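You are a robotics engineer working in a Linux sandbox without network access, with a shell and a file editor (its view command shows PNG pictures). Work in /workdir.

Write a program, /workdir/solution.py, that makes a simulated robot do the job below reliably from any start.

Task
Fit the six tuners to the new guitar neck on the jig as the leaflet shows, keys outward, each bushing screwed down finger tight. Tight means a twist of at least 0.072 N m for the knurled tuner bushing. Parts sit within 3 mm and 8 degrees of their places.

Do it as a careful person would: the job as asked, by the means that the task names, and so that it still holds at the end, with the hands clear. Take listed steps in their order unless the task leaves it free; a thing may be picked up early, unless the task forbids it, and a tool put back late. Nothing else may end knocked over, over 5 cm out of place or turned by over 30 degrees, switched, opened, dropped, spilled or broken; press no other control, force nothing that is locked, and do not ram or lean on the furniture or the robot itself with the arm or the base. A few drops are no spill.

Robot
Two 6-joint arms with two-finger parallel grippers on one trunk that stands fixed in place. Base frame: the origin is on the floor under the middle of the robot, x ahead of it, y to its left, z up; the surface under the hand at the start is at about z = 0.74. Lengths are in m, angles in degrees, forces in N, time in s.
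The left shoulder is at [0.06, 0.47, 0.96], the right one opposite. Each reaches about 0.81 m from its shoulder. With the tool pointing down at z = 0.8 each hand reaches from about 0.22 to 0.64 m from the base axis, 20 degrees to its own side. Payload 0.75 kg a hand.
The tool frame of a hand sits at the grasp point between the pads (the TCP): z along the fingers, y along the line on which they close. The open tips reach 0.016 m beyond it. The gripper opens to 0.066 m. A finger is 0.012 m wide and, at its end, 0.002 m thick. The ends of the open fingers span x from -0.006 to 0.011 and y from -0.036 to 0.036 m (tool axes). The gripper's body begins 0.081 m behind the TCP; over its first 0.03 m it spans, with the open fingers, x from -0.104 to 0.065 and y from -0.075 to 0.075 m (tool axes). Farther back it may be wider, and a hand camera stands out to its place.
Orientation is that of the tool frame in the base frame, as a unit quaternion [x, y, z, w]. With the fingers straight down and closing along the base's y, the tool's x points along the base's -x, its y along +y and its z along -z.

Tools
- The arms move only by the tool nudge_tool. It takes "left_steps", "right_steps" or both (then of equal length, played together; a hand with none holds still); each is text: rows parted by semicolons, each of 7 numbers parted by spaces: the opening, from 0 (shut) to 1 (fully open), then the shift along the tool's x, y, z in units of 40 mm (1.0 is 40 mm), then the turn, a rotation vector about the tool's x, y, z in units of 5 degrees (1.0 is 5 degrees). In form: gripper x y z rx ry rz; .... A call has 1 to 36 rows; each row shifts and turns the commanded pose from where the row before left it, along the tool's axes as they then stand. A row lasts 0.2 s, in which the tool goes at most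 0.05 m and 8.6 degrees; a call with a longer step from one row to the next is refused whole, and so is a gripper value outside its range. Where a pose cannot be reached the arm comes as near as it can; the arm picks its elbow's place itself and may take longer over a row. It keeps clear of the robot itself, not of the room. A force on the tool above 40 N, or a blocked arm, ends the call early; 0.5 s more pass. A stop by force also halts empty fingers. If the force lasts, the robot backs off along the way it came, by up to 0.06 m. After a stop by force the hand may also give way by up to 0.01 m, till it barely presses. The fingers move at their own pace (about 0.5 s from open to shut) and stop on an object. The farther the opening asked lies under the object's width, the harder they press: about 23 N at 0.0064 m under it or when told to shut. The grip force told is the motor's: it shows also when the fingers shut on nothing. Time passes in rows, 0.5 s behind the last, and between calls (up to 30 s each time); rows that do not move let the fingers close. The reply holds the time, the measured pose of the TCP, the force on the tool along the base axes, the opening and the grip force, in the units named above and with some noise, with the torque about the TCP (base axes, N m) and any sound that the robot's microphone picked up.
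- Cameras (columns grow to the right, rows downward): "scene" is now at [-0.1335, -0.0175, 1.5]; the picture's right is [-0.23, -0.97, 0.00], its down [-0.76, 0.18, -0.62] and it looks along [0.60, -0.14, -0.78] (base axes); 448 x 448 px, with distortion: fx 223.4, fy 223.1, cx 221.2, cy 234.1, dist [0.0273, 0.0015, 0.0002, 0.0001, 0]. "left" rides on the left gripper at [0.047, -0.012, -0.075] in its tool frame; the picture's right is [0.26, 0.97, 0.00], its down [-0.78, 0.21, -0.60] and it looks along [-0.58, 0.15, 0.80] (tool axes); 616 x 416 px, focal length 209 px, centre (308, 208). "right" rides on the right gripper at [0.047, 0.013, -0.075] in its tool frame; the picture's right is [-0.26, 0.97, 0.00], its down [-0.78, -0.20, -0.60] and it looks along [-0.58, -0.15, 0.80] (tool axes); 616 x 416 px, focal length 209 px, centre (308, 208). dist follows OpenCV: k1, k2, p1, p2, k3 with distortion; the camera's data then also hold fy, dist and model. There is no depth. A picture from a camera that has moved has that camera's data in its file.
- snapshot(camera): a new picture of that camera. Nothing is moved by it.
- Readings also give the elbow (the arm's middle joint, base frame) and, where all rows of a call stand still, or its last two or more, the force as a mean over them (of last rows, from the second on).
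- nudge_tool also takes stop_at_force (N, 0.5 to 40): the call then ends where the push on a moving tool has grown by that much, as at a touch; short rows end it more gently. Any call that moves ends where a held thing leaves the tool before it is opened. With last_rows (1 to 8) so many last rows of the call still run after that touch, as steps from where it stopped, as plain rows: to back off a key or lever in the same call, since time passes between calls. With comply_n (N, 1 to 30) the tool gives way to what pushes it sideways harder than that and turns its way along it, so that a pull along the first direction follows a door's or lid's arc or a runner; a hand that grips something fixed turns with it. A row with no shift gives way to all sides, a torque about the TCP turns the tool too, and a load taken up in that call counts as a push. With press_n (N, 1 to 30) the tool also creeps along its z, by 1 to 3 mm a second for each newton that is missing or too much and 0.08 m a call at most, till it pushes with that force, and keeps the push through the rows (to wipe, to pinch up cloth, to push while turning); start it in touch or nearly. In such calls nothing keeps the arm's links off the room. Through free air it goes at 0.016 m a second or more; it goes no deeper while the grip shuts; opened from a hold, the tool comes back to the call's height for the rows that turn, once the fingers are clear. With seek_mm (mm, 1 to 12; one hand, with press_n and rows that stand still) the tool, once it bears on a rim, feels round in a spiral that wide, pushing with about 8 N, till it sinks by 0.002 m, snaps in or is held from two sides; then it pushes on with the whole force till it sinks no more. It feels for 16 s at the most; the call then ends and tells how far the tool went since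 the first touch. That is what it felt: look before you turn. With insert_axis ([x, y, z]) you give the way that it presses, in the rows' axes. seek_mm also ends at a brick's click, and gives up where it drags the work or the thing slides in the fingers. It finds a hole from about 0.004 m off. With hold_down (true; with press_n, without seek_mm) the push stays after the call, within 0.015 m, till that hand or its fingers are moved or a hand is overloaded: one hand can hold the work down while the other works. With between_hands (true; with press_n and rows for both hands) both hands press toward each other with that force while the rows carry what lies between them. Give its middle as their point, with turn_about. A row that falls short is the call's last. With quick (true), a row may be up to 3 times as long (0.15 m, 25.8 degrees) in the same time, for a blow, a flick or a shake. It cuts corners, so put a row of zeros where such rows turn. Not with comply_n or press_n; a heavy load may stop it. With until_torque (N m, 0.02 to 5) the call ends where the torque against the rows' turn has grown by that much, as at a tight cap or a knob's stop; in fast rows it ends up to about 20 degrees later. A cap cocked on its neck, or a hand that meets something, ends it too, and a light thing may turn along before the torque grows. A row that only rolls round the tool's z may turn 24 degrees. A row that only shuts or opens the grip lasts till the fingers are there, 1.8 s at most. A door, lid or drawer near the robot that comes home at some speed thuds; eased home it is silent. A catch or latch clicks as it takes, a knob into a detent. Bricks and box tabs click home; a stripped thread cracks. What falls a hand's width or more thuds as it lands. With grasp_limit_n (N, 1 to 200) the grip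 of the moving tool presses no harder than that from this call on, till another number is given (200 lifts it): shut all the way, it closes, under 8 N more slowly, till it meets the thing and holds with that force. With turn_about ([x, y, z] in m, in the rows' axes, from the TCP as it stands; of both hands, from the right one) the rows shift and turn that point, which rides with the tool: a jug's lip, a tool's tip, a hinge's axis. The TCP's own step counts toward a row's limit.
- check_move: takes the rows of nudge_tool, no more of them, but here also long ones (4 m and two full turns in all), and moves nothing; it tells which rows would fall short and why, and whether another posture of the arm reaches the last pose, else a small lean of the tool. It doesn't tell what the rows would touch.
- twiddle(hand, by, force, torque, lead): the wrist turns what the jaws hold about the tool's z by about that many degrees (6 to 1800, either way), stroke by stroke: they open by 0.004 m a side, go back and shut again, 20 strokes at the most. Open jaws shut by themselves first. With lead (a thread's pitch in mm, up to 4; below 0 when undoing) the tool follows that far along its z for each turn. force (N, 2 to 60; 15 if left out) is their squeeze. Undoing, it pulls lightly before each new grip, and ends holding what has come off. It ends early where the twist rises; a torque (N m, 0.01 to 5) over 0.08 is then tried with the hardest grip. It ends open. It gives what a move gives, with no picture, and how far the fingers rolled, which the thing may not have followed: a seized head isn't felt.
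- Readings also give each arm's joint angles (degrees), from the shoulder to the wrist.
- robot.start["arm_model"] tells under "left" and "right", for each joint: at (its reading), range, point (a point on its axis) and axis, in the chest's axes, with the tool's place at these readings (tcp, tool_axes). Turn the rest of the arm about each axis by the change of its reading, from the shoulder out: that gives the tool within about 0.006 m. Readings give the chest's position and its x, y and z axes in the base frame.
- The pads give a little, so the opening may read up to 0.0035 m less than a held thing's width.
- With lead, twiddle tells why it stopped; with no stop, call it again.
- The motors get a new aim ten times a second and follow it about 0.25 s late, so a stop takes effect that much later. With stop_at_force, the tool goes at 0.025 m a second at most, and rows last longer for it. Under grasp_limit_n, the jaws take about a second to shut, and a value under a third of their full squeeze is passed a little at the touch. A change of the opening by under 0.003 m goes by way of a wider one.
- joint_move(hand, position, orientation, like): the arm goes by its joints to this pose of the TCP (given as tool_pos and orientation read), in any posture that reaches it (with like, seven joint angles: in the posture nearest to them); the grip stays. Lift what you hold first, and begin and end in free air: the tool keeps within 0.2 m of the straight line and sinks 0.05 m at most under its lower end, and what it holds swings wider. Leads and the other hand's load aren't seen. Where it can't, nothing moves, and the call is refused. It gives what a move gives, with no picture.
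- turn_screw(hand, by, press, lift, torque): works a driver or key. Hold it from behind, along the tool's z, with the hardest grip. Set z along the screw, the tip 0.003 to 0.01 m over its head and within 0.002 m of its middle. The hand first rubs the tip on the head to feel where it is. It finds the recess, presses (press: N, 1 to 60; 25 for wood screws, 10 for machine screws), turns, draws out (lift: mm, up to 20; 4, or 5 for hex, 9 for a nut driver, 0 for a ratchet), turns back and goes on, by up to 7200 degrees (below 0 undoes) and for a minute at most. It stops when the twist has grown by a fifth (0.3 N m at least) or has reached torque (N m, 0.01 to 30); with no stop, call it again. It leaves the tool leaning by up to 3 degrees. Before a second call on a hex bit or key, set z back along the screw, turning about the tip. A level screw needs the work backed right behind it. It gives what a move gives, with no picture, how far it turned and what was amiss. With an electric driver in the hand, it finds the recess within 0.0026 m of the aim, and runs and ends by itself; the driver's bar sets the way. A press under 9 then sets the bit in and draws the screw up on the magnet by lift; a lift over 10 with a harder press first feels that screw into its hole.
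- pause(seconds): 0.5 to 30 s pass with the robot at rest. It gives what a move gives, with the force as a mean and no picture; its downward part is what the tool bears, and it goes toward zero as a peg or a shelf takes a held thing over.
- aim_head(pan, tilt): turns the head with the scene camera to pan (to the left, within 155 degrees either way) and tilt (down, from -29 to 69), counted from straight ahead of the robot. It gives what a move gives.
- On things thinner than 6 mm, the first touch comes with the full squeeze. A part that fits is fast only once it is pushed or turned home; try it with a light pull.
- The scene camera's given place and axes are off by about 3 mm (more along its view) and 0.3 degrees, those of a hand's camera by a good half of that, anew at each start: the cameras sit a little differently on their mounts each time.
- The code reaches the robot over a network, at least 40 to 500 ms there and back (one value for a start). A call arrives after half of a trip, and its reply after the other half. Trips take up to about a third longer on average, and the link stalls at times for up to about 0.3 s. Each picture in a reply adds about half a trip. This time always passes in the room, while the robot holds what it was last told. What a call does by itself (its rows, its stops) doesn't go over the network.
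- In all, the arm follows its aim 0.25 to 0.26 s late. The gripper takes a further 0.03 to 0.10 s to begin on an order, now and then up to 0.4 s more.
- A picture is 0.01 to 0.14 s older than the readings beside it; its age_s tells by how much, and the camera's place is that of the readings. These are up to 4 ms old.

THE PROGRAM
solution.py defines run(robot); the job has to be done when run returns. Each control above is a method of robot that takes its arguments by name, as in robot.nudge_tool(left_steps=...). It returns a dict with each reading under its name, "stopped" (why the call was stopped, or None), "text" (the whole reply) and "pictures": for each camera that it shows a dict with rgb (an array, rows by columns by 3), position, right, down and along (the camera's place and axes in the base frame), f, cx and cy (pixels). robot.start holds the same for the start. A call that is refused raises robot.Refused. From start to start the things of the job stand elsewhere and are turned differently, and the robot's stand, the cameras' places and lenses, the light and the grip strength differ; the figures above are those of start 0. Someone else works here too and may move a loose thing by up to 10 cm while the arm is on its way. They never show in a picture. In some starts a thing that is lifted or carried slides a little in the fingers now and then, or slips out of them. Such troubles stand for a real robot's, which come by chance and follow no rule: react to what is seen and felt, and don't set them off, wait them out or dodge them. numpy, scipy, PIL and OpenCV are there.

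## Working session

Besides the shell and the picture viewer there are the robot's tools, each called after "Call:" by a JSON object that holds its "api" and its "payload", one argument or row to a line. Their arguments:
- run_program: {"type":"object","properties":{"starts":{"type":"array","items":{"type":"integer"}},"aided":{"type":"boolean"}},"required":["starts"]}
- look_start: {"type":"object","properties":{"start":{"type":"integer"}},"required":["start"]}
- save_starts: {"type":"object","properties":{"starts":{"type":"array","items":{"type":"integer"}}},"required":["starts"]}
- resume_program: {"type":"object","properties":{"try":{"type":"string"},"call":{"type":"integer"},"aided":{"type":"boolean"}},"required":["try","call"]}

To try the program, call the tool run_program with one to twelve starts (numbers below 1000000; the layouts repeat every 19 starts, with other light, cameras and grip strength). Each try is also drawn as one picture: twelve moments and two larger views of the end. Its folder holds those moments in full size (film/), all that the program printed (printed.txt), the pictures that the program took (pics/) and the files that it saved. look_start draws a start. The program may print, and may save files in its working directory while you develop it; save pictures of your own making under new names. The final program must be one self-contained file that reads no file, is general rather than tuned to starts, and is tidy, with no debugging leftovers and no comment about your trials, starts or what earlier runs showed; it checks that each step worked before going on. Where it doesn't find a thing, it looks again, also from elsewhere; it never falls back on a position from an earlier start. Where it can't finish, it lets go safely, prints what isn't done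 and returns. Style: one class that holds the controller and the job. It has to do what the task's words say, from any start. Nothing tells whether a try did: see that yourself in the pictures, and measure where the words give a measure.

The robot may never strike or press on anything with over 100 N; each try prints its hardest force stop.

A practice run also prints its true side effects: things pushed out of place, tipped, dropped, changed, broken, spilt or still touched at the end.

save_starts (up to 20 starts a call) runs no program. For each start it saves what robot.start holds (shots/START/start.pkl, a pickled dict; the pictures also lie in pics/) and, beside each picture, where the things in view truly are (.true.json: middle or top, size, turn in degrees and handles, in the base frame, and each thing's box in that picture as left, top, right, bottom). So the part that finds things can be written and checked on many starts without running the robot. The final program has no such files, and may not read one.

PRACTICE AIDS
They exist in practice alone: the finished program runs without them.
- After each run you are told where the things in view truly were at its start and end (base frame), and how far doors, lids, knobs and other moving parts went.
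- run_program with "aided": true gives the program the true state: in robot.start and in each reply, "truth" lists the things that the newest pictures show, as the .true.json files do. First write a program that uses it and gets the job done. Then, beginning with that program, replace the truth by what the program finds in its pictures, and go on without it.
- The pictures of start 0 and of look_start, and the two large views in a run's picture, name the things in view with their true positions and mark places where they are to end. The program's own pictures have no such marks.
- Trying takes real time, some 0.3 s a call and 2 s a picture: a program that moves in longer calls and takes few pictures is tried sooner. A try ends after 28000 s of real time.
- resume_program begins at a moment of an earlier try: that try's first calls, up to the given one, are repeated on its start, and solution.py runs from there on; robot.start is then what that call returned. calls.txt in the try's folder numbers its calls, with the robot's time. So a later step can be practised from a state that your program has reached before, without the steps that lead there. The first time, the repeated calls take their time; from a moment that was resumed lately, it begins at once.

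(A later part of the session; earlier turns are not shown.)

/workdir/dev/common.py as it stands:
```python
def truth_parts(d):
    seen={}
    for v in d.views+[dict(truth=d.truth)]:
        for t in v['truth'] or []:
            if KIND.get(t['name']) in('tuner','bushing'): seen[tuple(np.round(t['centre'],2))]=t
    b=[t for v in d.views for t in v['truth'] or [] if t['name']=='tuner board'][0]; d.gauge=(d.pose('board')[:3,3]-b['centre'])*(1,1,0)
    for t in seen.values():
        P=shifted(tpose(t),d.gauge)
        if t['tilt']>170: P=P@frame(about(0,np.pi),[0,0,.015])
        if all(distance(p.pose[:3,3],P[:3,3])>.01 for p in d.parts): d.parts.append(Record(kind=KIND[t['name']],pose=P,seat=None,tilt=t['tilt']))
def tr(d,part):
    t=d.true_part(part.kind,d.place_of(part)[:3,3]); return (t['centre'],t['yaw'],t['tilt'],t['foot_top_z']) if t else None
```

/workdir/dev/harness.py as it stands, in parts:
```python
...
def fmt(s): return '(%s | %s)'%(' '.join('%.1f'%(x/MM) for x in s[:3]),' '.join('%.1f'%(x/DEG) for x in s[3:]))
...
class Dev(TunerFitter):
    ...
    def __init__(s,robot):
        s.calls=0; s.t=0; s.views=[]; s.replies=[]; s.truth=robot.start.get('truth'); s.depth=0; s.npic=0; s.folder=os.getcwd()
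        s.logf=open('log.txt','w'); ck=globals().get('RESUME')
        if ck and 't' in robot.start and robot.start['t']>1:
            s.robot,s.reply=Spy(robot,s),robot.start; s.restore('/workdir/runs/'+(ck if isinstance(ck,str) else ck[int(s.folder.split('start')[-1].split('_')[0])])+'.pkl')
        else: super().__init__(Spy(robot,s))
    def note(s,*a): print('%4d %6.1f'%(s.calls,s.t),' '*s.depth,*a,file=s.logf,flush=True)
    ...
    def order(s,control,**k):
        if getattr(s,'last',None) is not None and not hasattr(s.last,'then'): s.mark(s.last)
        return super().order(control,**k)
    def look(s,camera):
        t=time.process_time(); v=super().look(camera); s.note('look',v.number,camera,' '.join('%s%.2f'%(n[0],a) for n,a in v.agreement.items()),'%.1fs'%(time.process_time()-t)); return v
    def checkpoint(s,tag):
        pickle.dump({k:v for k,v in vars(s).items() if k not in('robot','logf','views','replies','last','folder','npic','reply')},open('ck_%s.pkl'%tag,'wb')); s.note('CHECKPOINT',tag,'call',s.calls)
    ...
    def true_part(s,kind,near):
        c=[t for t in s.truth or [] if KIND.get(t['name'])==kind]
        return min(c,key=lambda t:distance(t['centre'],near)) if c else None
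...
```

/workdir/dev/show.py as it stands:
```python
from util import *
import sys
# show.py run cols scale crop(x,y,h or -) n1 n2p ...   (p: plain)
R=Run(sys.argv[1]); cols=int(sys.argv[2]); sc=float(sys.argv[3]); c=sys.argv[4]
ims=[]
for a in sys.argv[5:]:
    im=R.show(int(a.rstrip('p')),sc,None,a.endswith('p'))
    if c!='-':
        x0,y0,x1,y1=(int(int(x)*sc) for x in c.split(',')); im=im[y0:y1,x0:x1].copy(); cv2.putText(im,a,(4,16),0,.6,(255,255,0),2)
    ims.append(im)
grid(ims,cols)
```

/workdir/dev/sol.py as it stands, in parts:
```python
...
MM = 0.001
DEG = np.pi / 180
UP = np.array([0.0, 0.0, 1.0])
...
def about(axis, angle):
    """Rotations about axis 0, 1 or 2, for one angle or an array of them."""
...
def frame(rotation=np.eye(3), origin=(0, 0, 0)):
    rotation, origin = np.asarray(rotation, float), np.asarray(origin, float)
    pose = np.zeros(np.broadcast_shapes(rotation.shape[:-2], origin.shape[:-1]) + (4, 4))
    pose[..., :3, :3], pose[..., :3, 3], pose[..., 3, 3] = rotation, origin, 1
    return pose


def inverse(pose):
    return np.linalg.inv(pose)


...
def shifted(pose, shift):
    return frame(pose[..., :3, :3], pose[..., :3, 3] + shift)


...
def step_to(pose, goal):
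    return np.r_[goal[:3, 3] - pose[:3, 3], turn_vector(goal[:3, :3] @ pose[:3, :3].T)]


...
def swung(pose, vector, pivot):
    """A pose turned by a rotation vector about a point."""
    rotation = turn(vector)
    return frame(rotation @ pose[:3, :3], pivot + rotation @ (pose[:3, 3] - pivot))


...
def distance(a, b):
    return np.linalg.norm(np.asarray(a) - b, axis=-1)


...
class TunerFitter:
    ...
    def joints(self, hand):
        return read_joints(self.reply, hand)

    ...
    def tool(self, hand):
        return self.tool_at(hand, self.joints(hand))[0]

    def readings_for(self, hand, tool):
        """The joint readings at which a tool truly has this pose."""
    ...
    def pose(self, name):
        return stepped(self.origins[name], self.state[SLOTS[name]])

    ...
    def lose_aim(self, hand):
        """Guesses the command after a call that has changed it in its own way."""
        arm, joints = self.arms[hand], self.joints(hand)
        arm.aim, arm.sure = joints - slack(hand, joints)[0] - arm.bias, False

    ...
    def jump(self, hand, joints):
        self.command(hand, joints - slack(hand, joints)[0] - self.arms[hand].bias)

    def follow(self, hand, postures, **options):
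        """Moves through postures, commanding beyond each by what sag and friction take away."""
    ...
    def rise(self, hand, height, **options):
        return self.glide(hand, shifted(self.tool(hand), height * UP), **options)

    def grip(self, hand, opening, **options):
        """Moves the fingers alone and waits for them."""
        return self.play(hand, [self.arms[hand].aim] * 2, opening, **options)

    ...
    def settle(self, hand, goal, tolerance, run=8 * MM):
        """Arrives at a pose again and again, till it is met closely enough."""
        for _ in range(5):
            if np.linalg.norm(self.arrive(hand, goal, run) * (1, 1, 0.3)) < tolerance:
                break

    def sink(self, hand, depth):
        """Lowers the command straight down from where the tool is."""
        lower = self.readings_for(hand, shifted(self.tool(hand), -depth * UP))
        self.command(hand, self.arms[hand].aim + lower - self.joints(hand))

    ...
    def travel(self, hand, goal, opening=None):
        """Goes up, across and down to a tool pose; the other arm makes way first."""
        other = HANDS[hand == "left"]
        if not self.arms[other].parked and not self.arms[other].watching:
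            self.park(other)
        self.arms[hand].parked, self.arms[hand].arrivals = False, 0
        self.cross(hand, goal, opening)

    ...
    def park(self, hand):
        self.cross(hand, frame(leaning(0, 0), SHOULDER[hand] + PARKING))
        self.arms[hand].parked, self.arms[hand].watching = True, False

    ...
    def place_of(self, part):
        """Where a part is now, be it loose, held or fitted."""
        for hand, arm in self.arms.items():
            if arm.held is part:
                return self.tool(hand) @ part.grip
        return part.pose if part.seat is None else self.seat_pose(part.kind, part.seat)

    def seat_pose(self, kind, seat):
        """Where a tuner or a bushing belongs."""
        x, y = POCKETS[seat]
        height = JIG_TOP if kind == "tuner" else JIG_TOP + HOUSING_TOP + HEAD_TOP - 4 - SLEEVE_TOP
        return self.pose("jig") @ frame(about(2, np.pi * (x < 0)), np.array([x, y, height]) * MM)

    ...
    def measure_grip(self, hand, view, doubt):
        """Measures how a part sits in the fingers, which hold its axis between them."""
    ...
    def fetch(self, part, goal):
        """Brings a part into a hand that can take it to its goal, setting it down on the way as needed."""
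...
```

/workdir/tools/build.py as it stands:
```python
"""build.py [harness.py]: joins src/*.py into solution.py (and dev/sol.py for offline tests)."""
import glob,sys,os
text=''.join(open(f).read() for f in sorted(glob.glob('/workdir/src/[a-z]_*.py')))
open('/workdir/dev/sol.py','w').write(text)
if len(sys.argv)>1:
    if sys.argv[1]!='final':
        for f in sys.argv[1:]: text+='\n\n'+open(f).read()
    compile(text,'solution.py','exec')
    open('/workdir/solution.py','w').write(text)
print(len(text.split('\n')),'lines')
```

View /tmp/m.png

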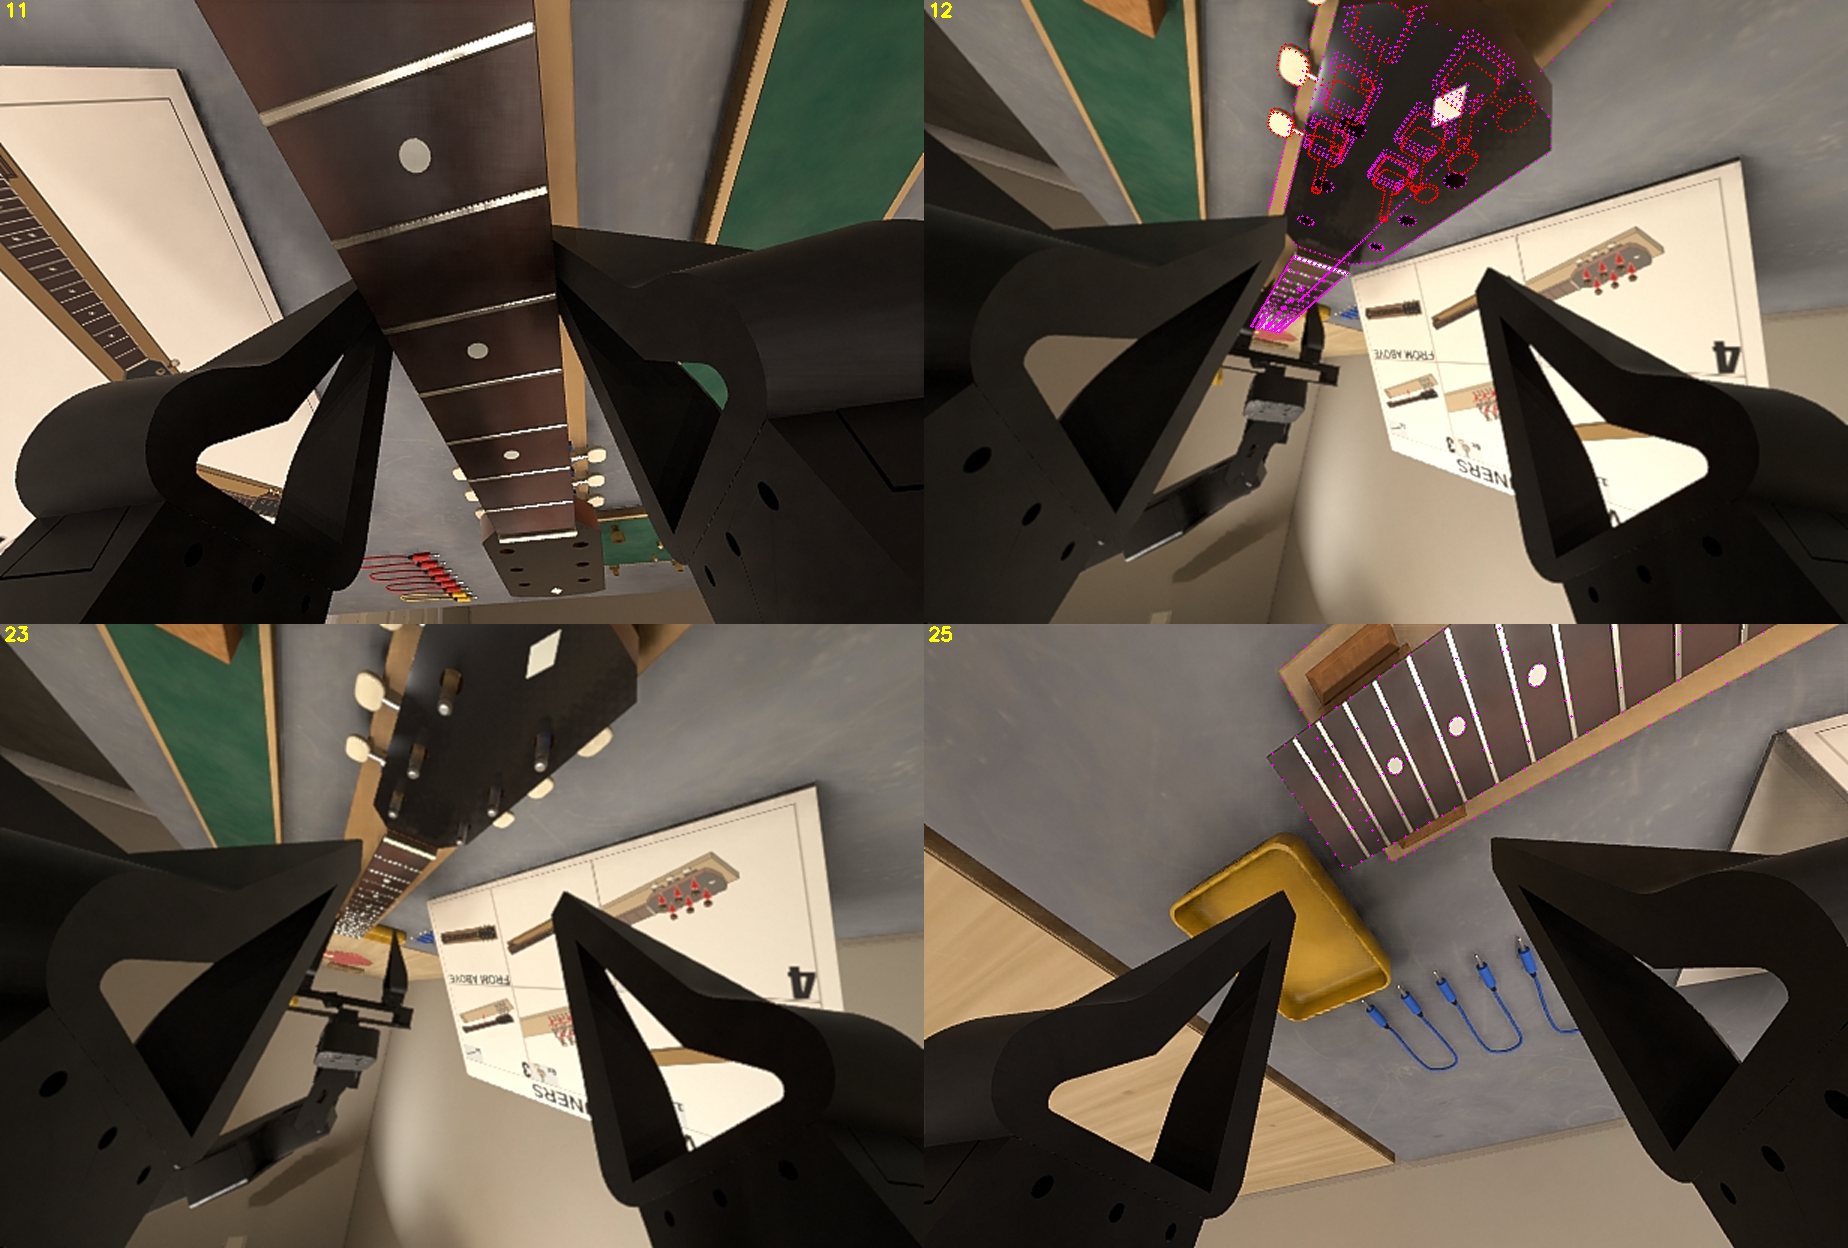

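```bash
cd /workdir
cat > dev/x6.py <<'E'
RESUME='013_start7/ck_neck'
def experiment(d):
    d.park('left')
    part=min((p for p in d.parts if p.kind=='bushing' and p.tilt<3),key=lambda p:distance(p.pose[:2,3],(.319,.029))); seat=5
    S=lambda: d.seat_pose('bushing',seat)
    leg=d.fetch(part,S()); h=leg.hand
    own=frame(about(2,np.arange(24)*15*DEG))
    def goal(z):
        g=part.grip.copy(); tools=shifted(S(),z*MM*UP)@own@inverse(g); return tools[np.argmax([np.trace(t[:3,:3].T@leg.tool[:3,:3]) for t in tools])]
    rel=lambda: fmt(np.r_[d.place_of(part)[:3,3]-S()[:3,3],d.place_of(part)[:2,2],0])
    d.travel(h,goal(40)); d.measure_grip(h,d.look(h),1); d.checkpoint('bhover')
    for i in range(6):
        d.settle(h,goal(27),.35*MM); d.measure_grip(h,d.look(h),1); d.note('AT',rel(),tr(d,part))
        for dz in (8,8):
            d.sink(h,dz*MM); d.look(h); d.note('DOWN',rel(),tr(d,part),d.reply[h+'_force'])
        if (d.place_of(part)-S())[2,3]<20*MM: break
        d.rise(h,15*MM)
    for dz in (8,8):
        d.sink(h,dz*MM); d.look(h); d.note('DOWN',rel(),tr(d,part),d.reply[h+'_force'])
    d.checkpoint('bon')
    for i in range(8):
        r=d.order('twiddle',hand=h,by=180,force=15,lead=.75); d.lose_aim(h); d.look(h); d.note('TW',rel(),tr(d,part),d.reply[h+'_ft_torque'])
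E
python tools/build.py dev/harness.py dev/common.py dev/x6.py; tail -2 runs/013_start7/calls.txt | cut -c1-100
```

```text
1493 lines
250 398.1 s snapshot
251 402.1 s nudge_tool
```

Call:
{"api": "resume_program", "payload": {
  "try": "013_start7",
  "call": 251,
  "aided": true
}}

```text
start 7: the program ran to its end; ended at 712 s after 81 calls; force stops 0; side effects: nk bush is still touched; picture: runs/014_start7/film.png
truly, at the start (base frame, m): machine head tuner middle [0.267, 0.084, 0.76], turned 22.0 degrees; machine head tuner middle [0.589, 0.028, 0.76], turned -69.0 degrees; machine head tuner middle [0.485, 0.063, 0.772], turned -133.0 degrees; machine head tuner middle [0.504, 0.266, 0.76], turned 75.0 degrees; machine head tuner middle [0.565, 0.237, 0.76], turned 92.0 degrees; machine head tuner middle [0.278, 0.258, 0.76], turned 3.0 degrees; new guitar neck middle [0.34, -0.323, 0.781], turned -93.0 degrees; knurled tuner bushing middle [0.539, 0.072, 0.76], turned -8.0 degrees; knurled tuner bushing middle [0.319, 0.029, 0.76], turned -15.0 degrees; knurled tuner bushing middle [0.416, 0.047, 0.76], turned 56.0 degrees; knurled tuner bushing middle [0.317, 0.239, 0.747], turned -51.0 degrees; knurled tuner bushing middle [0.28, 0.194, 0.748], turned 53.0 degrees; knurled tuner bushing middle [0.407, 0.236, 0.747], turned 47.0 degrees; tuner board middle [0.425, 0.115, 0.749], turned -90.0 degrees; neck board middle [0.339, -0.346, 0.756], turned -93.0 degrees; tuner jig middle [0.495, -0.325, 0.759], turned -90.0 degrees
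truly, at the end (base frame, m): machine head tuner middle [0.533, -0.068, 0.781], turned -91.0 degrees; machine head tuner middle [0.458, -0.068, 0.781], turned 90.0 degrees; machine head tuner middle [0.458, -0.11, 0.781], turned 90.0 degrees; machine head tuner middle [0.458, -0.152, 0.781], turned 90.0 degrees; new guitar neck middle [0.496, -0.337, 0.781], turned -90.0 degrees; knurled tuner bushing middle [0.539, 0.072, 0.76], turned -8.0 degrees; knurled tuner bushing middle [0.317, 0.239, 0.747], turned -51.0 degrees; knurled tuner bushing middle [0.28, 0.194, 0.748], turned 53.0 degrees; knurled tuner bushing middle [0.407, 0.236, 0.747], turned 47.0 degrees; tuner jig middle [0.495, -0.325, 0.759], turned -90.0 degrees; neck board middle [0.339, -0.346, 0.756], turned -93.0 degrees; tuner board middle [0.425, 0.115, 0.749], turned -90.0 degrees; tuner leaflet middle [0.733, -0.257, 0.873], turned -105.0 degrees; red harness lead middle [0.749, 0.13, 0.742]
```

```bash
cd /workdir; cut -c1-330 runs/014_start7/log.txt | sed 's/  */ /g' | grep -v " look "; cd dev; python show.py 014_start7 4 3 230,100,390,260 1 2 3 4 4p 5p 6p 7p 8p 9p 10p 14p
```

```text
 251 402.1 park left
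 252 406.0 fetch bushing@[319 29 752] [ 470 -152 779]/180
 252 406.0 route bushing@[319 29 752] [ 470 -152 779]/180 -> leg(right n1 c1.2 [ 473 -150 804]/0) 
 254 411.6 refit view1 bushing@[319 29 753] -> 0.703 
 254 411.6 pick right bushing@[319 29 753] [ 3 0 25]/0
 255 414.4 grip right 0.0282 -> True width 27.9 force 0.1
 257 416.9 arrive right [319 32 787]/0 0.008 -> [0.3 1.2 4. ] 
 259 419.3 arrive right [319 32 787]/0 0.008 -> [-0.1 0.1 0.4] 
 261 422.0 grip right 0 -> True width 13.8 force 33.7
 263 423.4 measure_grip right view2 2 -> 0.7235 pinch [ 1.6 0.1 10.8] axis [ 0. 0.3 -100. ]
 263 423.4 route bushing@[319 29 753] [ 470 -152 779]/180 right -> leg(right n2 c2.1 [275 -23 763]/0) 
 265 428.3 measure_grip right view3 1 -> 0.722 pinch [ 1.7 0.1 10.6] axis [ -0.2 0.7 -100. ]
 267 432.7 arrive right [276 -25 766]/0 -> [0.4 0.7 0.7] 
 268 434.0 release right
 269 435.5 grip right 0.0282 -> True width 27.7 force 0.0
 270 436.8 route bushing@[274 -25 740] [ 470 -152 779]/180 -> leg(right n1 c0.8 [ 473 -150 804]/0) 
 272 440.6 refit view4 bushing@[274 -24 741] -> 0.7852 
 272 440.6 pick right bushing@[274 -24 741] [ 2 3 25]/0
 273 443.1 grip right 0.0282 -> True width 28.0 force 0.1
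 275 445.6 arrive right [276 -22 775]/0 0.008 -> [-0.2 0.1 0.4] 
 277 448.3 grip right 0 -> True width 13.9 force 33.3
 279 449.7 measure_grip right view5 2 -> 0.7544 pinch [ 2.6 0.2 12. ] axis [ -1.2 0.7 -100. ]
 279 449.7 route bushing@[274 -24 741] [ 470 -152 779]/180 right -> leg(right n2 c2.1 [276 -23 764]/1) 
 281 454.1 measure_grip right view6 1 -> 0.7336 pinch [ 2.5 0.1 12.1] axis [ -1.1 0.6 -100. ]
 283 457.6 arrive right [276 -23 768]/1 -> [-0.3 -0.3 -0.9] 
 284 458.7 release right
 285 460.3 grip right 0.0282 -> True width 28.0 force 0.0
 286 461.7 route bushing@[274 -25 740] [ 470 -152 779]/180 -> leg(right n1 c0.8 [ 473 -150 804]/0) 
 288 463.8 refit view7 bushing@[273 -25 742] -> 0.7974 
 288 463.8 pick right bushing@[273 -25 742] [ 2 3 25]/0
 289 466.4 grip right 0.0282 -> True width 27.9 force 0.0
 291 468.9 arrive right [275 -22 776]/0 0.008 -> [0.2 0.5 0.4] 
 293 471.6 grip right 0 -> True width 14.0 force 32.8
 295 473.0 measure_grip right view8 2 -> 0.7332 pinch [ 2.7 0.1 12.7] axis [ -0.8 0.3 -100. ]
 295 473.0 route bushing@[273 -25 742] [ 470 -152 779]/180 right -> leg(right n1 c0.7 [ 472 -150 803]/1) 
 297 477.2 measure_grip right view9 1 -> 0.6802 pinch [ 2.8 0.2 12.4] axis [ 1.2 0.3 -100. ]
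 297 477.2 CHECKPOINT bhover call 297
 299 480.6 arrive right [ 472 -149 830]/1 0.008 -> [-0.4 0.2 -0.2] 
 301 483.0 arrive right [ 472 -149 830]/1 0.008 -> [ 0.2 -0.3 0.1] 
 303 485.5 arrive right [ 472 -149 830]/1 0.008 -> [ 0.7 -0.5 -0.2] 
 305 487.9 arrive right [ 472 -149 830]/1 0.008 -> [-0.2 -0.6 -1.7] 
 307 490.4 arrive right [ 472 -149 830]/1 0.008 -> [ 0.2 -0.4 -0. ] 
 308 490.4 measure_grip right view10 1 -> 0.7004 pinch [ 3. 0.1 11.9] axis [ 1.6 0. -100. ]
 308 490.4 AT (-0.1 -0.4 27.4 | 0.0 -0.3 0.0) ([0.47, -0.151, 0.812], -104.0, 1, [0.804, 0.819])
 310 492.4 DOWN (0.6 -0.3 19.7 | -0.1 -0.3 0.0) ([0.471, -0.152, 0.804], -104.0, 1, [0.796, 0.811]) [3.1, 2.4, 4.0]
 312 494.4 DOWN (0.4 -0.6 12.0 | -0.1 -0.3 0.0) ([0.471, -0.152, 0.796], -104.0, 1, [0.789, 0.804]) [3.3, 1.2, 5.6]
 314 496.3 DOWN (0.3 -0.2 5.2 | -0.1 -0.3 0.0) ([0.471, -0.152, 0.789], -104.0, 0, [0.782, 0.797]) [3.2, 0.8, 5.5]
 316 498.2 DOWN (0.7 0.2 4.8 | -0.3 -0.5 0.0) ([0.471, -0.151, 0.789], -104.0, 1, [0.782, 0.797]) [0.6, 0.2, 17.0]
 316 498.2 CHECKPOINT bon call 316
 317 554.1 ! twiddle fingers rolled: 163.0 strokes: 6 stopped: the arm has no room for the strokes
 318 554.1 TW (1.0 0.9 -0.1 | 3.0 0.5 0.0) ([0.472, -0.152, 0.789], 104.0, 1, [0.781, 0.797]) [-0.29, 0.21, 0.09]
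 319 590.9 ! twiddle fingers rolled: 14.0 strokes: 3 stopped: the arm has no room for the strokes
 320 590.9 TW (2.1 1.8 0.3 | 3.0 0.1 0.0) ([0.472, -0.152, 0.789], 94.0, 1, [0.781, 0.797]) [0.0, -0.23, 0.02]
 321 615.2 ! twiddle fingers rolled: 3.0 strokes: 3 stopped: the arm has no room for the strokes
 322 615.2 TW (2.2 2.3 0.5 | 3.6 -1.0 0.0) ([0.472, -0.152, 0.789], 94.0, 1, [0.781, 0.797]) [-0.32, 0.18, 0.1]
 323 668.6 ! twiddle fingers rolled: 2.0 strokes: 3 stopped: the arm has no room for the strokes
 324 668.6 TW (1.6 1.8 1.9 | 3.4 -0.6 0.0) ([0.472, -0.152, 0.789], 93.0, 2, [0.782, 0.797]) [0.16, -0.1, -0.07]
 325 700.9 ! twiddle fingers rolled: 0.0 strokes: 0 stopped: the grip shut on nothing
 326 700.9 TW (-11.7 6.8 3.7 | 2.0 -0.9 0.0) ([0.539, 0.072, 0.76], -8.0, 0, [0.752, 0.767]) [-0.05, 0.26, 0.01]
 327 704.7 ! twiddle fingers rolled: 0.0 strokes: 0 stopped: the jaws are shut, and hold nothing
 328 704.7 TW (-11.7 6.9 3.6 | 2.0 -0.9 0.0) ([0.539, 0.072, 0.76], -8.0, 0, [0.752, 0.767]) [-0.08, 0.29, -0.04]
 329 708.0 ! twiddle fingers rolled: 0.0 strokes: 0 stopped: the jaws are shut, and hold nothing
 330 708.0 TW (-11.8 7.0 3.5 | 2.0 -0.9 0.0) ([0.539, 0.072, 0.76], -8.0, 0, [0.752, 0.767]) [-0.04, 0.27, -0.05]
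 331 711.4 ! twiddle fingers rolled: 0.0 strokes: 0 stopped: the jaws are shut, and hold nothing
 332 711.4 TW (-11.7 7.0 3.4 | 1.9 -0.9 0.0) ([0.539, 0.072, 0.76], -8.0, 0, [0.752, 0.767]) [-0.02, 0.21, -0.03]
```

View /tmp/m.png

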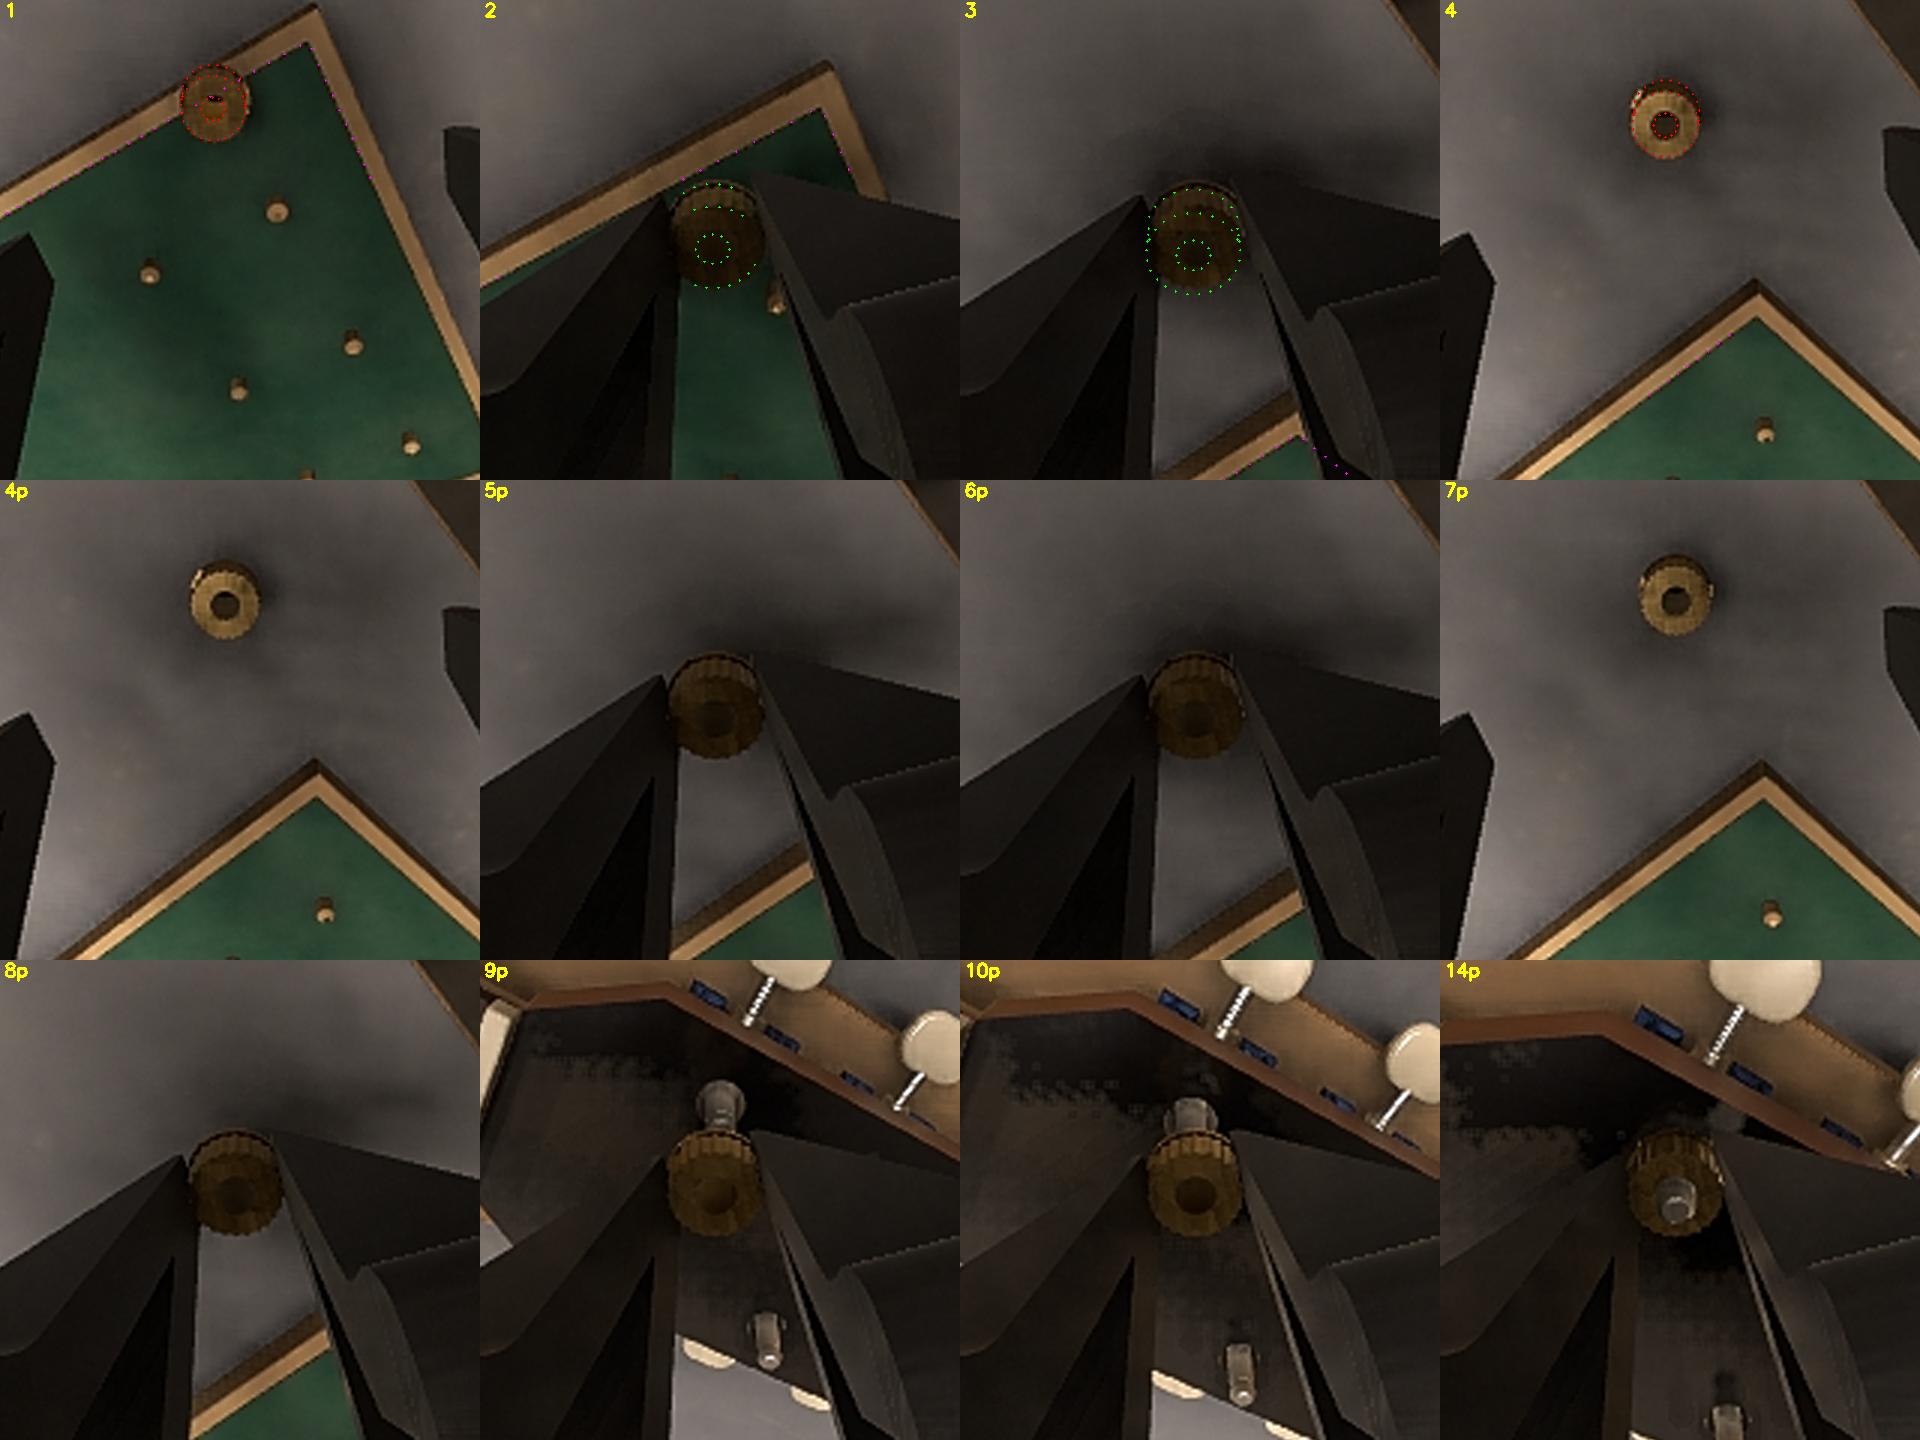

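```bash
cd /workdir
cat > dev/x7.py <<'E'
RESUME='014_start7/ck_bon'
def experiment(d):
    h='right'; arm=d.arms[h]; part=arm.held
    d.sink(h,-7*MM)
    P=d.place_of(part); axis=P[:3,3].copy(); base=d.tool(h); d.note(d.joints(h)/DEG,fmt(step_to(d.seat_pose('bushing',5),P)))
    part.pose=P; arm.held=None
    tq=lambda: '%.3f'%(d.tool(h)[:3,2]@d.reply[h+'_ft_torque'])
    def swing(a,b,dz,**o):
        return d.follow(h,[d.readings_for(h,shifted(swung(base,-UP*t*DEG,axis),dz*MM*UP)) for t in np.linspace(a,b,int(abs(b-a)/7.8)+2)[1:]],**o)
    now=0; a0=-60-d.joints(h)[5]/DEG
    for i in range(18):
        d.grip(h,22*MM); swing(now,a0,-min(i*.3,3)); t0=tq(); d.grip(h,0,grasp_limit_n=15); w=d.reply[h+'_width']; f=d.reply[h+'_finger_force']; ts=[]
        for k in range(4):
            swing(a0+30*k,a0+30*k+30,-min(i*.3,3)); ts.append(tq()+'/%.2f'%((d.joints(h)-arm.aim)[5]/DEG))
        now=a0+120; d.look(h); d.note('STROKE',i,w,f,t0,*ts,tr(d,part),'z%.1f'%((d.tool(h)-base)[2,3]/MM),d.reply[h+'_force'])
E
python tools/build.py dev/harness.py dev/common.py dev/x7.py
```

```text
1486 lines
```

Call:
{"api": "resume_program", "payload": {
  "try": "014_start7",
  "call": 316,
  "aided": true
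}}

```text
start 7: the program ran to its end; ended at 791 s after 145 calls; force stops 0; side effects: nk bush is still touched; picture: runs/015_start7/film.png
truly, at the start (base frame, m): machine head tuner middle [0.267, 0.084, 0.76], turned 22.0 degrees; machine head tuner middle [0.589, 0.028, 0.76], turned -69.0 degrees; machine head tuner middle [0.485, 0.063, 0.772], turned -133.0 degrees; machine head tuner middle [0.504, 0.266, 0.76], turned 75.0 degrees; machine head tuner middle [0.565, 0.237, 0.76], turned 92.0 degrees; machine head tuner middle [0.278, 0.258, 0.76], turned 3.0 degrees; new guitar neck middle [0.34, -0.323, 0.781], turned -93.0 degrees; knurled tuner bushing middle [0.539, 0.072, 0.76], turned -8.0 degrees; knurled tuner bushing middle [0.319, 0.029, 0.76], turned -15.0 degrees; knurled tuner bushing middle [0.416, 0.047, 0.76], turned 56.0 degrees; knurled tuner bushing middle [0.317, 0.239, 0.747], turned -51.0 degrees; knurled tuner bushing middle [0.28, 0.194, 0.748], turned 53.0 degrees; knurled tuner bushing middle [0.407, 0.236, 0.747], turned 47.0 degrees; tuner board middle [0.425, 0.115, 0.749], turned -90.0 degrees; neck board middle [0.339, -0.346, 0.756], turned -93.0 degrees; tuner jig middle [0.495, -0.325, 0.759], turned -90.0 degrees
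truly, at the end (base frame, m): machine head tuner middle [0.533, -0.068, 0.781], turned -90.0 degrees; machine head tuner middle [0.533, -0.11, 0.781], turned -90.0 degrees; machine head tuner middle [0.533, -0.152, 0.781], turned -90.0 degrees; machine head tuner middle [0.458, -0.068, 0.781], turned 90.0 degrees; machine head tuner middle [0.458, -0.11, 0.781], turned 90.0 degrees; machine head tuner middle [0.458, -0.151, 0.782], turned 86.0 degrees; new guitar neck middle [0.496, -0.337, 0.781], turned -90.0 degrees; knurled tuner bushing middle [0.472, -0.152, 0.787], turned -140.0 degrees; tuner jig middle [0.495, -0.325, 0.759], turned -90.0 degrees; neck board middle [0.339, -0.346, 0.756], turned -93.0 degrees; tuner leaflet middle [0.733, -0.257, 0.873], turned -105.0 degrees; tuner board middle [0.425, 0.115, 0.749], turned -90.0 degrees; red harness lead middle [0.749, 0.13, 0.742]
```

```bash
cd /workdir; cut -c1-330 runs/015_start7/log.txt | sed 's/  */ /g' | grep -v -E " look | grip "; cd dev;  python show.py 015_start7 4 3 230,100,390,260 1p 6p 12p 18p
```

```text
 317 498.9 [36.72 43.85 71. 2.61 65.08 -5.3 ] (2.3 1.4 4.3 | -0.9 -1.2 165.1)
 325 511.8 STROKE 0 0.0145 12.6 -0.039 -0.059/-0.60 0.020/-0.52 0.020/-0.39 -0.031/-0.39 ([0.472, -0.152, 0.789], 139.0, 1, [0.782, 0.797]) z-0.8 [14.3, 10.5, 0.5]
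 333 528.4 STROKE 1 0.0144 12.3 -0.050 -0.010/-0.71 -0.080/-0.48 -0.040/-0.25 0.021/-0.24 ([0.471, -0.152, 0.789], 19.0, 0, [0.781, 0.796]) z-1.3 [10.4, 6.8, -1.2]
 341 544.0 STROKE 2 0.0143 12.5 -0.010 -0.019/-0.20 -0.009/-0.07 -0.010/-0.51 0.012/-0.46 ([0.471, -0.152, 0.789], -101.0, 1, [0.781, 0.796]) z-1.7 [12.5, 8.1, -1.3]
 349 559.7 STROKE 3 0.0147 11.8 0.010 -0.100/-0.39 -0.000/-0.06 0.050/-0.21 0.030/-0.07 ([0.471, -0.152, 0.788], 140.0, 0, [0.781, 0.796]) z-2.5 [11.4, 8.4, -1.0]
 357 576.6 STROKE 4 0.014 12.2 -0.010 0.071/-0.39 -0.040/-0.35 0.020/0.01 -0.081/-0.53 ([0.471, -0.152, 0.788], 21.0, 0, [0.78, 0.795]) z-2.7 [17.6, 12.0, 0.2]
 365 592.7 STROKE 5 0.0144 12.2 -0.030 -0.020/-0.48 -0.031/-0.34 0.020/0.15 -0.111/-0.25 ([0.471, -0.152, 0.788], -100.0, 1, [0.78, 0.795]) z-3.7 [17.9, 13.2, -0.2]
 373 608.5 STROKE 6 0.0143 12.4 -0.020 0.049/-0.08 -0.079/-0.53 -0.061/-0.63 -0.061/-0.19 ([0.471, -0.152, 0.787], 141.0, 0, [0.78, 0.795]) z-3.3 [18.6, 13.6, 0.5]
 381 624.7 STROKE 7 0.014 16.2 0.069 -0.100/-0.28 0.051/-0.32 -0.101/-0.38 -0.110/-0.69 ([0.471, -0.152, 0.787], 20.0, 0, [0.779, 0.794]) z-4.0 [17.4, 11.6, -0.5]
 389 641.1 STROKE 8 0.0143 12.7 -0.050 0.010/-0.37 0.000/-0.31 -0.001/-0.55 -0.011/-0.33 ([0.471, -0.152, 0.787], -100.0, 0, [0.779, 0.794]) z-4.4 [18.9, 13.2, -0.3]
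 397 657.8 STROKE 9 0.0147 12.4 0.030 -0.110/-0.47 -0.110/-0.61 -0.122/-0.54 -0.130/-0.80 ([0.471, -0.152, 0.787], -132.0, 0, [0.779, 0.794]) z-3.2 [14.4, 9.9, 0.4]
 405 674.4 STROKE 10 0.0146 12.3 -0.040 -0.149/-0.57 -0.060/-0.81 -0.140/-0.73 -0.170/-0.99 ([0.471, -0.152, 0.786], -134.0, 0, [0.779, 0.794]) z-4.6 [16.8, 12.3, -1.0]
 413 690.5 STROKE 11 0.0143 12.2 -0.050 -0.159/-0.76 -0.060/-0.60 -0.160/-0.51 -0.141/-0.74 ([0.471, -0.152, 0.787], -135.0, 0, [0.779, 0.794]) z-4.5 [15.2, 9.9, -1.1]
 421 707.6 STROKE 12 0.0143 12.5 -0.041 -0.189/-0.66 -0.060/-0.40 -0.140/-0.30 -0.150/-0.62 ([0.471, -0.152, 0.786], -136.0, 0, [0.779, 0.794]) z-4.3 [18.2, 12.0, -1.1]
 429 724.5 STROKE 13 0.0143 13.0 -0.020 -0.030/-0.76 -0.111/-0.60 -0.100/-0.48 -0.080/-0.78 ([0.471, -0.152, 0.787], -137.0, 0, [0.779, 0.794]) z-3.6 [6.4, 4.3, -7.1]
 437 740.9 STROKE 14 0.0143 12.2 -0.070 -0.190/-0.86 -0.160/-0.80 -0.100/-0.88 -0.189/-0.88 ([0.471, -0.152, 0.786], -138.0, 0, [0.779, 0.794]) z-4.5 [16.5, 12.5, -0.3]
 445 756.9 STROKE 15 0.0146 12.3 -0.030 -0.110/-0.86 -0.010/-0.80 -0.069/-0.48 -0.150/-0.87 ([0.471, -0.152, 0.786], -139.0, 0, [0.779, 0.794]) z-4.1 [17.8, 12.3, -1.1]
 453 773.2 STROKE 16 0.0142 12.6 -0.060 -0.149/-1.06 -0.060/-0.30 -0.101/-0.88 -0.130/-1.08 ([0.472, -0.152, 0.787], -139.0, 1, [0.78, 0.795]) z-2.8 [12.8, 8.5, -4.9]
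 461 790.2 STROKE 17 0.0144 12.6 0.030 -0.150/-0.56 -0.030/-0.69 -0.060/-0.58 -0.111/-0.60 ([0.472, -0.152, 0.787], -140.0, 0, [0.779, 0.794]) z-3.5 [2.0, 1.2, -4.4]
```

View /tmp/m.png

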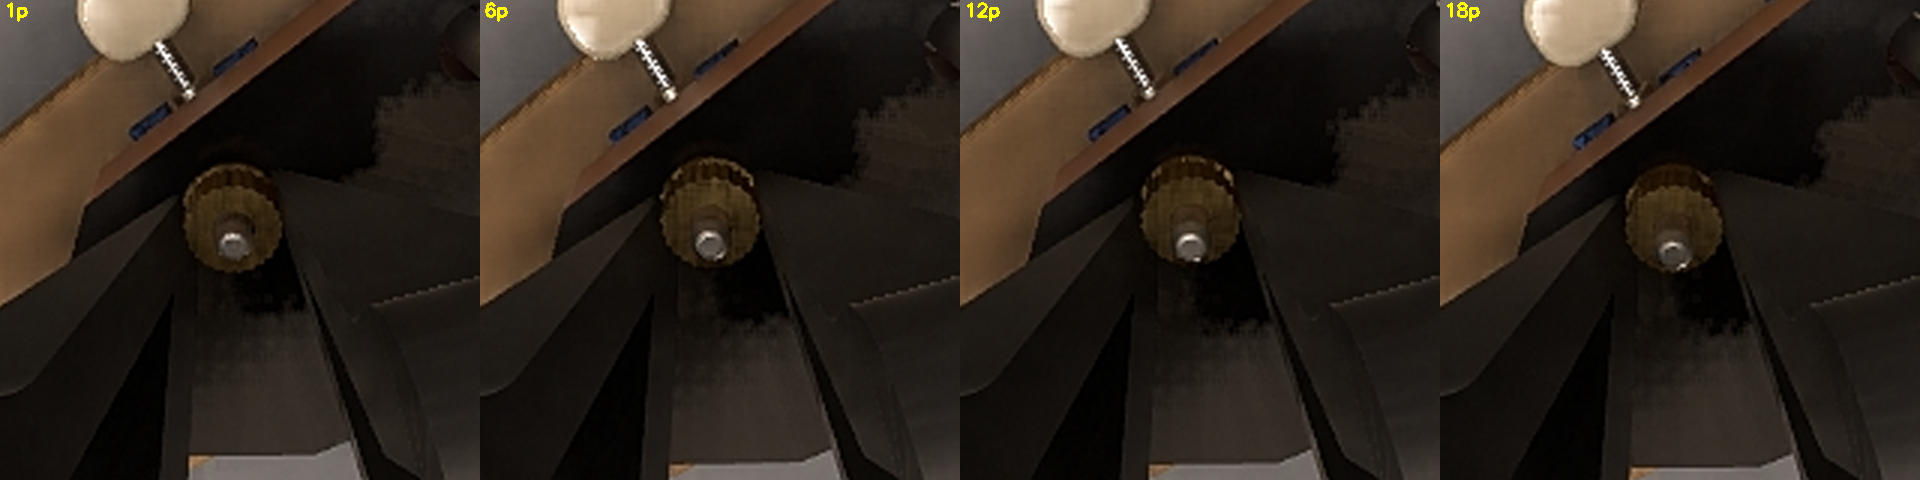

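```bash
cd /workdir
python - <<'E'
p='dev/harness.py'; s=open(p).read()
s=s.replace("ck[int(s.folder.split('start')[-1].split('_')[0])]","ck(robot.start['t'],int(s.folder.split('start')[-1].split('_')[0]))")
open(p,'w').write(s)
E
cat > dev/x8.py <<'E'
RESUME=lambda t,k:'014_start7/ck_bhover' if t<490 else '014_start7/ck_bon'
def experiment(d):
    h='right'; arm=d.arms[h]; part=arm.held; S=lambda: d.seat_pose('bushing',5)
    if d.reply['t']<490:
        rel=lambda: (d.place_of(part)[:3,3]-S()[:3,3])/MM
        T0=d.tool(h); rng=np.random.default_rng(0)
        for i in range(26):
            off=(0.6,1.1,1.6)[i%3]*np.array([np.cos(i*2.4),np.sin(i*2.4)])+(.4,-.3)
            goal=shifted(T0,S()[:3,3]+np.r_[off,27]*MM-(T0@part.grip)[:3,3])
            d.settle(h,goal,.7*MM); a=rel(); d.sink(h,3*MM); b=rel(); d.sink(h,7*MM); c=rel(); d.grip(h,0)
            d.note('TRY',off,a,b,c,rel()); d.rise(h,14*MM)
            if i%6==5: d.measure_grip(h,d.look(h),1); d.note(tr(d,part))
        return
    P=d.place_of(part); axis=P[:3,3].copy(); base=shifted(d.reply and d.tool(h),0); part.pose=P; arm.held=None
    base=T=d.tool(h)
    tq=lambda: '%.3f'%(d.tool(h)[:3,2]@d.reply[h+'_ft_torque'])
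    d.jump(h,d.joints(h)); d.grip(h,22*MM)
    def swing(a,b,still=0,**o):
        p=[d.readings_for(h,swung(base,-UP*t*DEG,axis)) for t in np.linspace(a,b,int(abs(b-a)/7.8)+2)[1:]]
        return d.follow(h,p+p[-1:]*still,**o)
    now=0
    for i,lim in enumerate((15,20,20,26,26,32,32,200,200,200)):
        d.grip(h,22*MM); swing(now,-70,3); t0=tq(); d.grip(h,0,grasp_limit_n=lim); w=d.reply[h+'_width']; f=d.reply[h+'_finger_force']; ts=[]
        for k in range(3):
            swing(-70+20*k,-50+20*k,3); ts.append(tq())
        for k in range(3): d.order('pause',seconds=.5); ts.append(tq())
        now=-10; d.grip(h,22*MM); d.look(h); t=d.true_part('tuner',(.458,-.152,.781))
        d.note('STROKE',lim,w,f,t0,*ts,tr(d,part),t['centre'],t['yaw'],t['tilt'])
E
python tools/build.py dev/harness.py dev/common.py dev/x8.py
```

```text
1499 lines
```

Call:
{"api": "resume_program", "payload": {
  "try": "014_start7",
  "call": 297,
  "aided": true
}}

```text
start 7: the program ran to its end; ended at 681 s after 168 calls; force stops 0; side effects: nk bush is still touched; picture: runs/016_start7/film.png
truly, at the start (base frame, m): machine head tuner middle [0.267, 0.084, 0.76], turned 22.0 degrees; machine head tuner middle [0.589, 0.028, 0.76], turned -69.0 degrees; machine head tuner middle [0.485, 0.063, 0.772], turned -133.0 degrees; machine head tuner middle [0.504, 0.266, 0.76], turned 75.0 degrees; machine head tuner middle [0.565, 0.237, 0.76], turned 92.0 degrees; machine head tuner middle [0.278, 0.258, 0.76], turned 3.0 degrees; new guitar neck middle [0.34, -0.323, 0.781], turned -93.0 degrees; knurled tuner bushing middle [0.539, 0.072, 0.76], turned -8.0 degrees; knurled tuner bushing middle [0.319, 0.029, 0.76], turned -15.0 degrees; knurled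 tuner bushing middle [0.416, 0.047, 0.76], turned 56.0 degrees; knurled tuner bushing middle [0.317, 0.239, 0.747], turned -51.0 degrees; knurled tuner bushing middle [0.28, 0.194, 0.748], turned 53.0 degrees; knurled tuner bushing middle [0.407, 0.236, 0.747], turned 47.0 degrees; tuner board middle [0.425, 0.115, 0.749], turned -90.0 degrees; neck board middle [0.339, -0.346, 0.756], turned -93.0 degrees; tuner jig middle [0.495, -0.325, 0.759], turned -90.0 degrees
truly, at the end (base frame, m): machine head tuner middle [0.532, -0.068, 0.781], turned -90.0 degrees; machine head tuner middle [0.532, -0.11, 0.781], turned -90.0 degrees; machine head tuner middle [0.532, -0.152, 0.781], turned -90.0 degrees; machine head tuner middle [0.457, -0.068, 0.781], turned 90.0 degrees; machine head tuner middle [0.457, -0.11, 0.781], turned 90.0 degrees; machine head tuner middle [0.457, -0.152, 0.781], turned 90.0 degrees; new guitar neck middle [0.495, -0.338, 0.781], turned -90.0 degrees; knurled tuner bushing middle [0.469, -0.152, 0.814], turned -102.0 degrees; knurled tuner bushing middle [0.416, 0.047, 0.76], turned 56.0 degrees; tuner jig middle [0.495, -0.325, 0.759], turned -90.0 degrees; neck board middle [0.339, -0.346, 0.756], turned -93.0 degrees; tuner leaflet middle [0.733, -0.257, 0.873], turned -105.0 degrees; tuner board middle [0.425, 0.115, 0.749], turned -90.0 degrees; red harness lead middle [0.749, 0.13, 0.742]
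```

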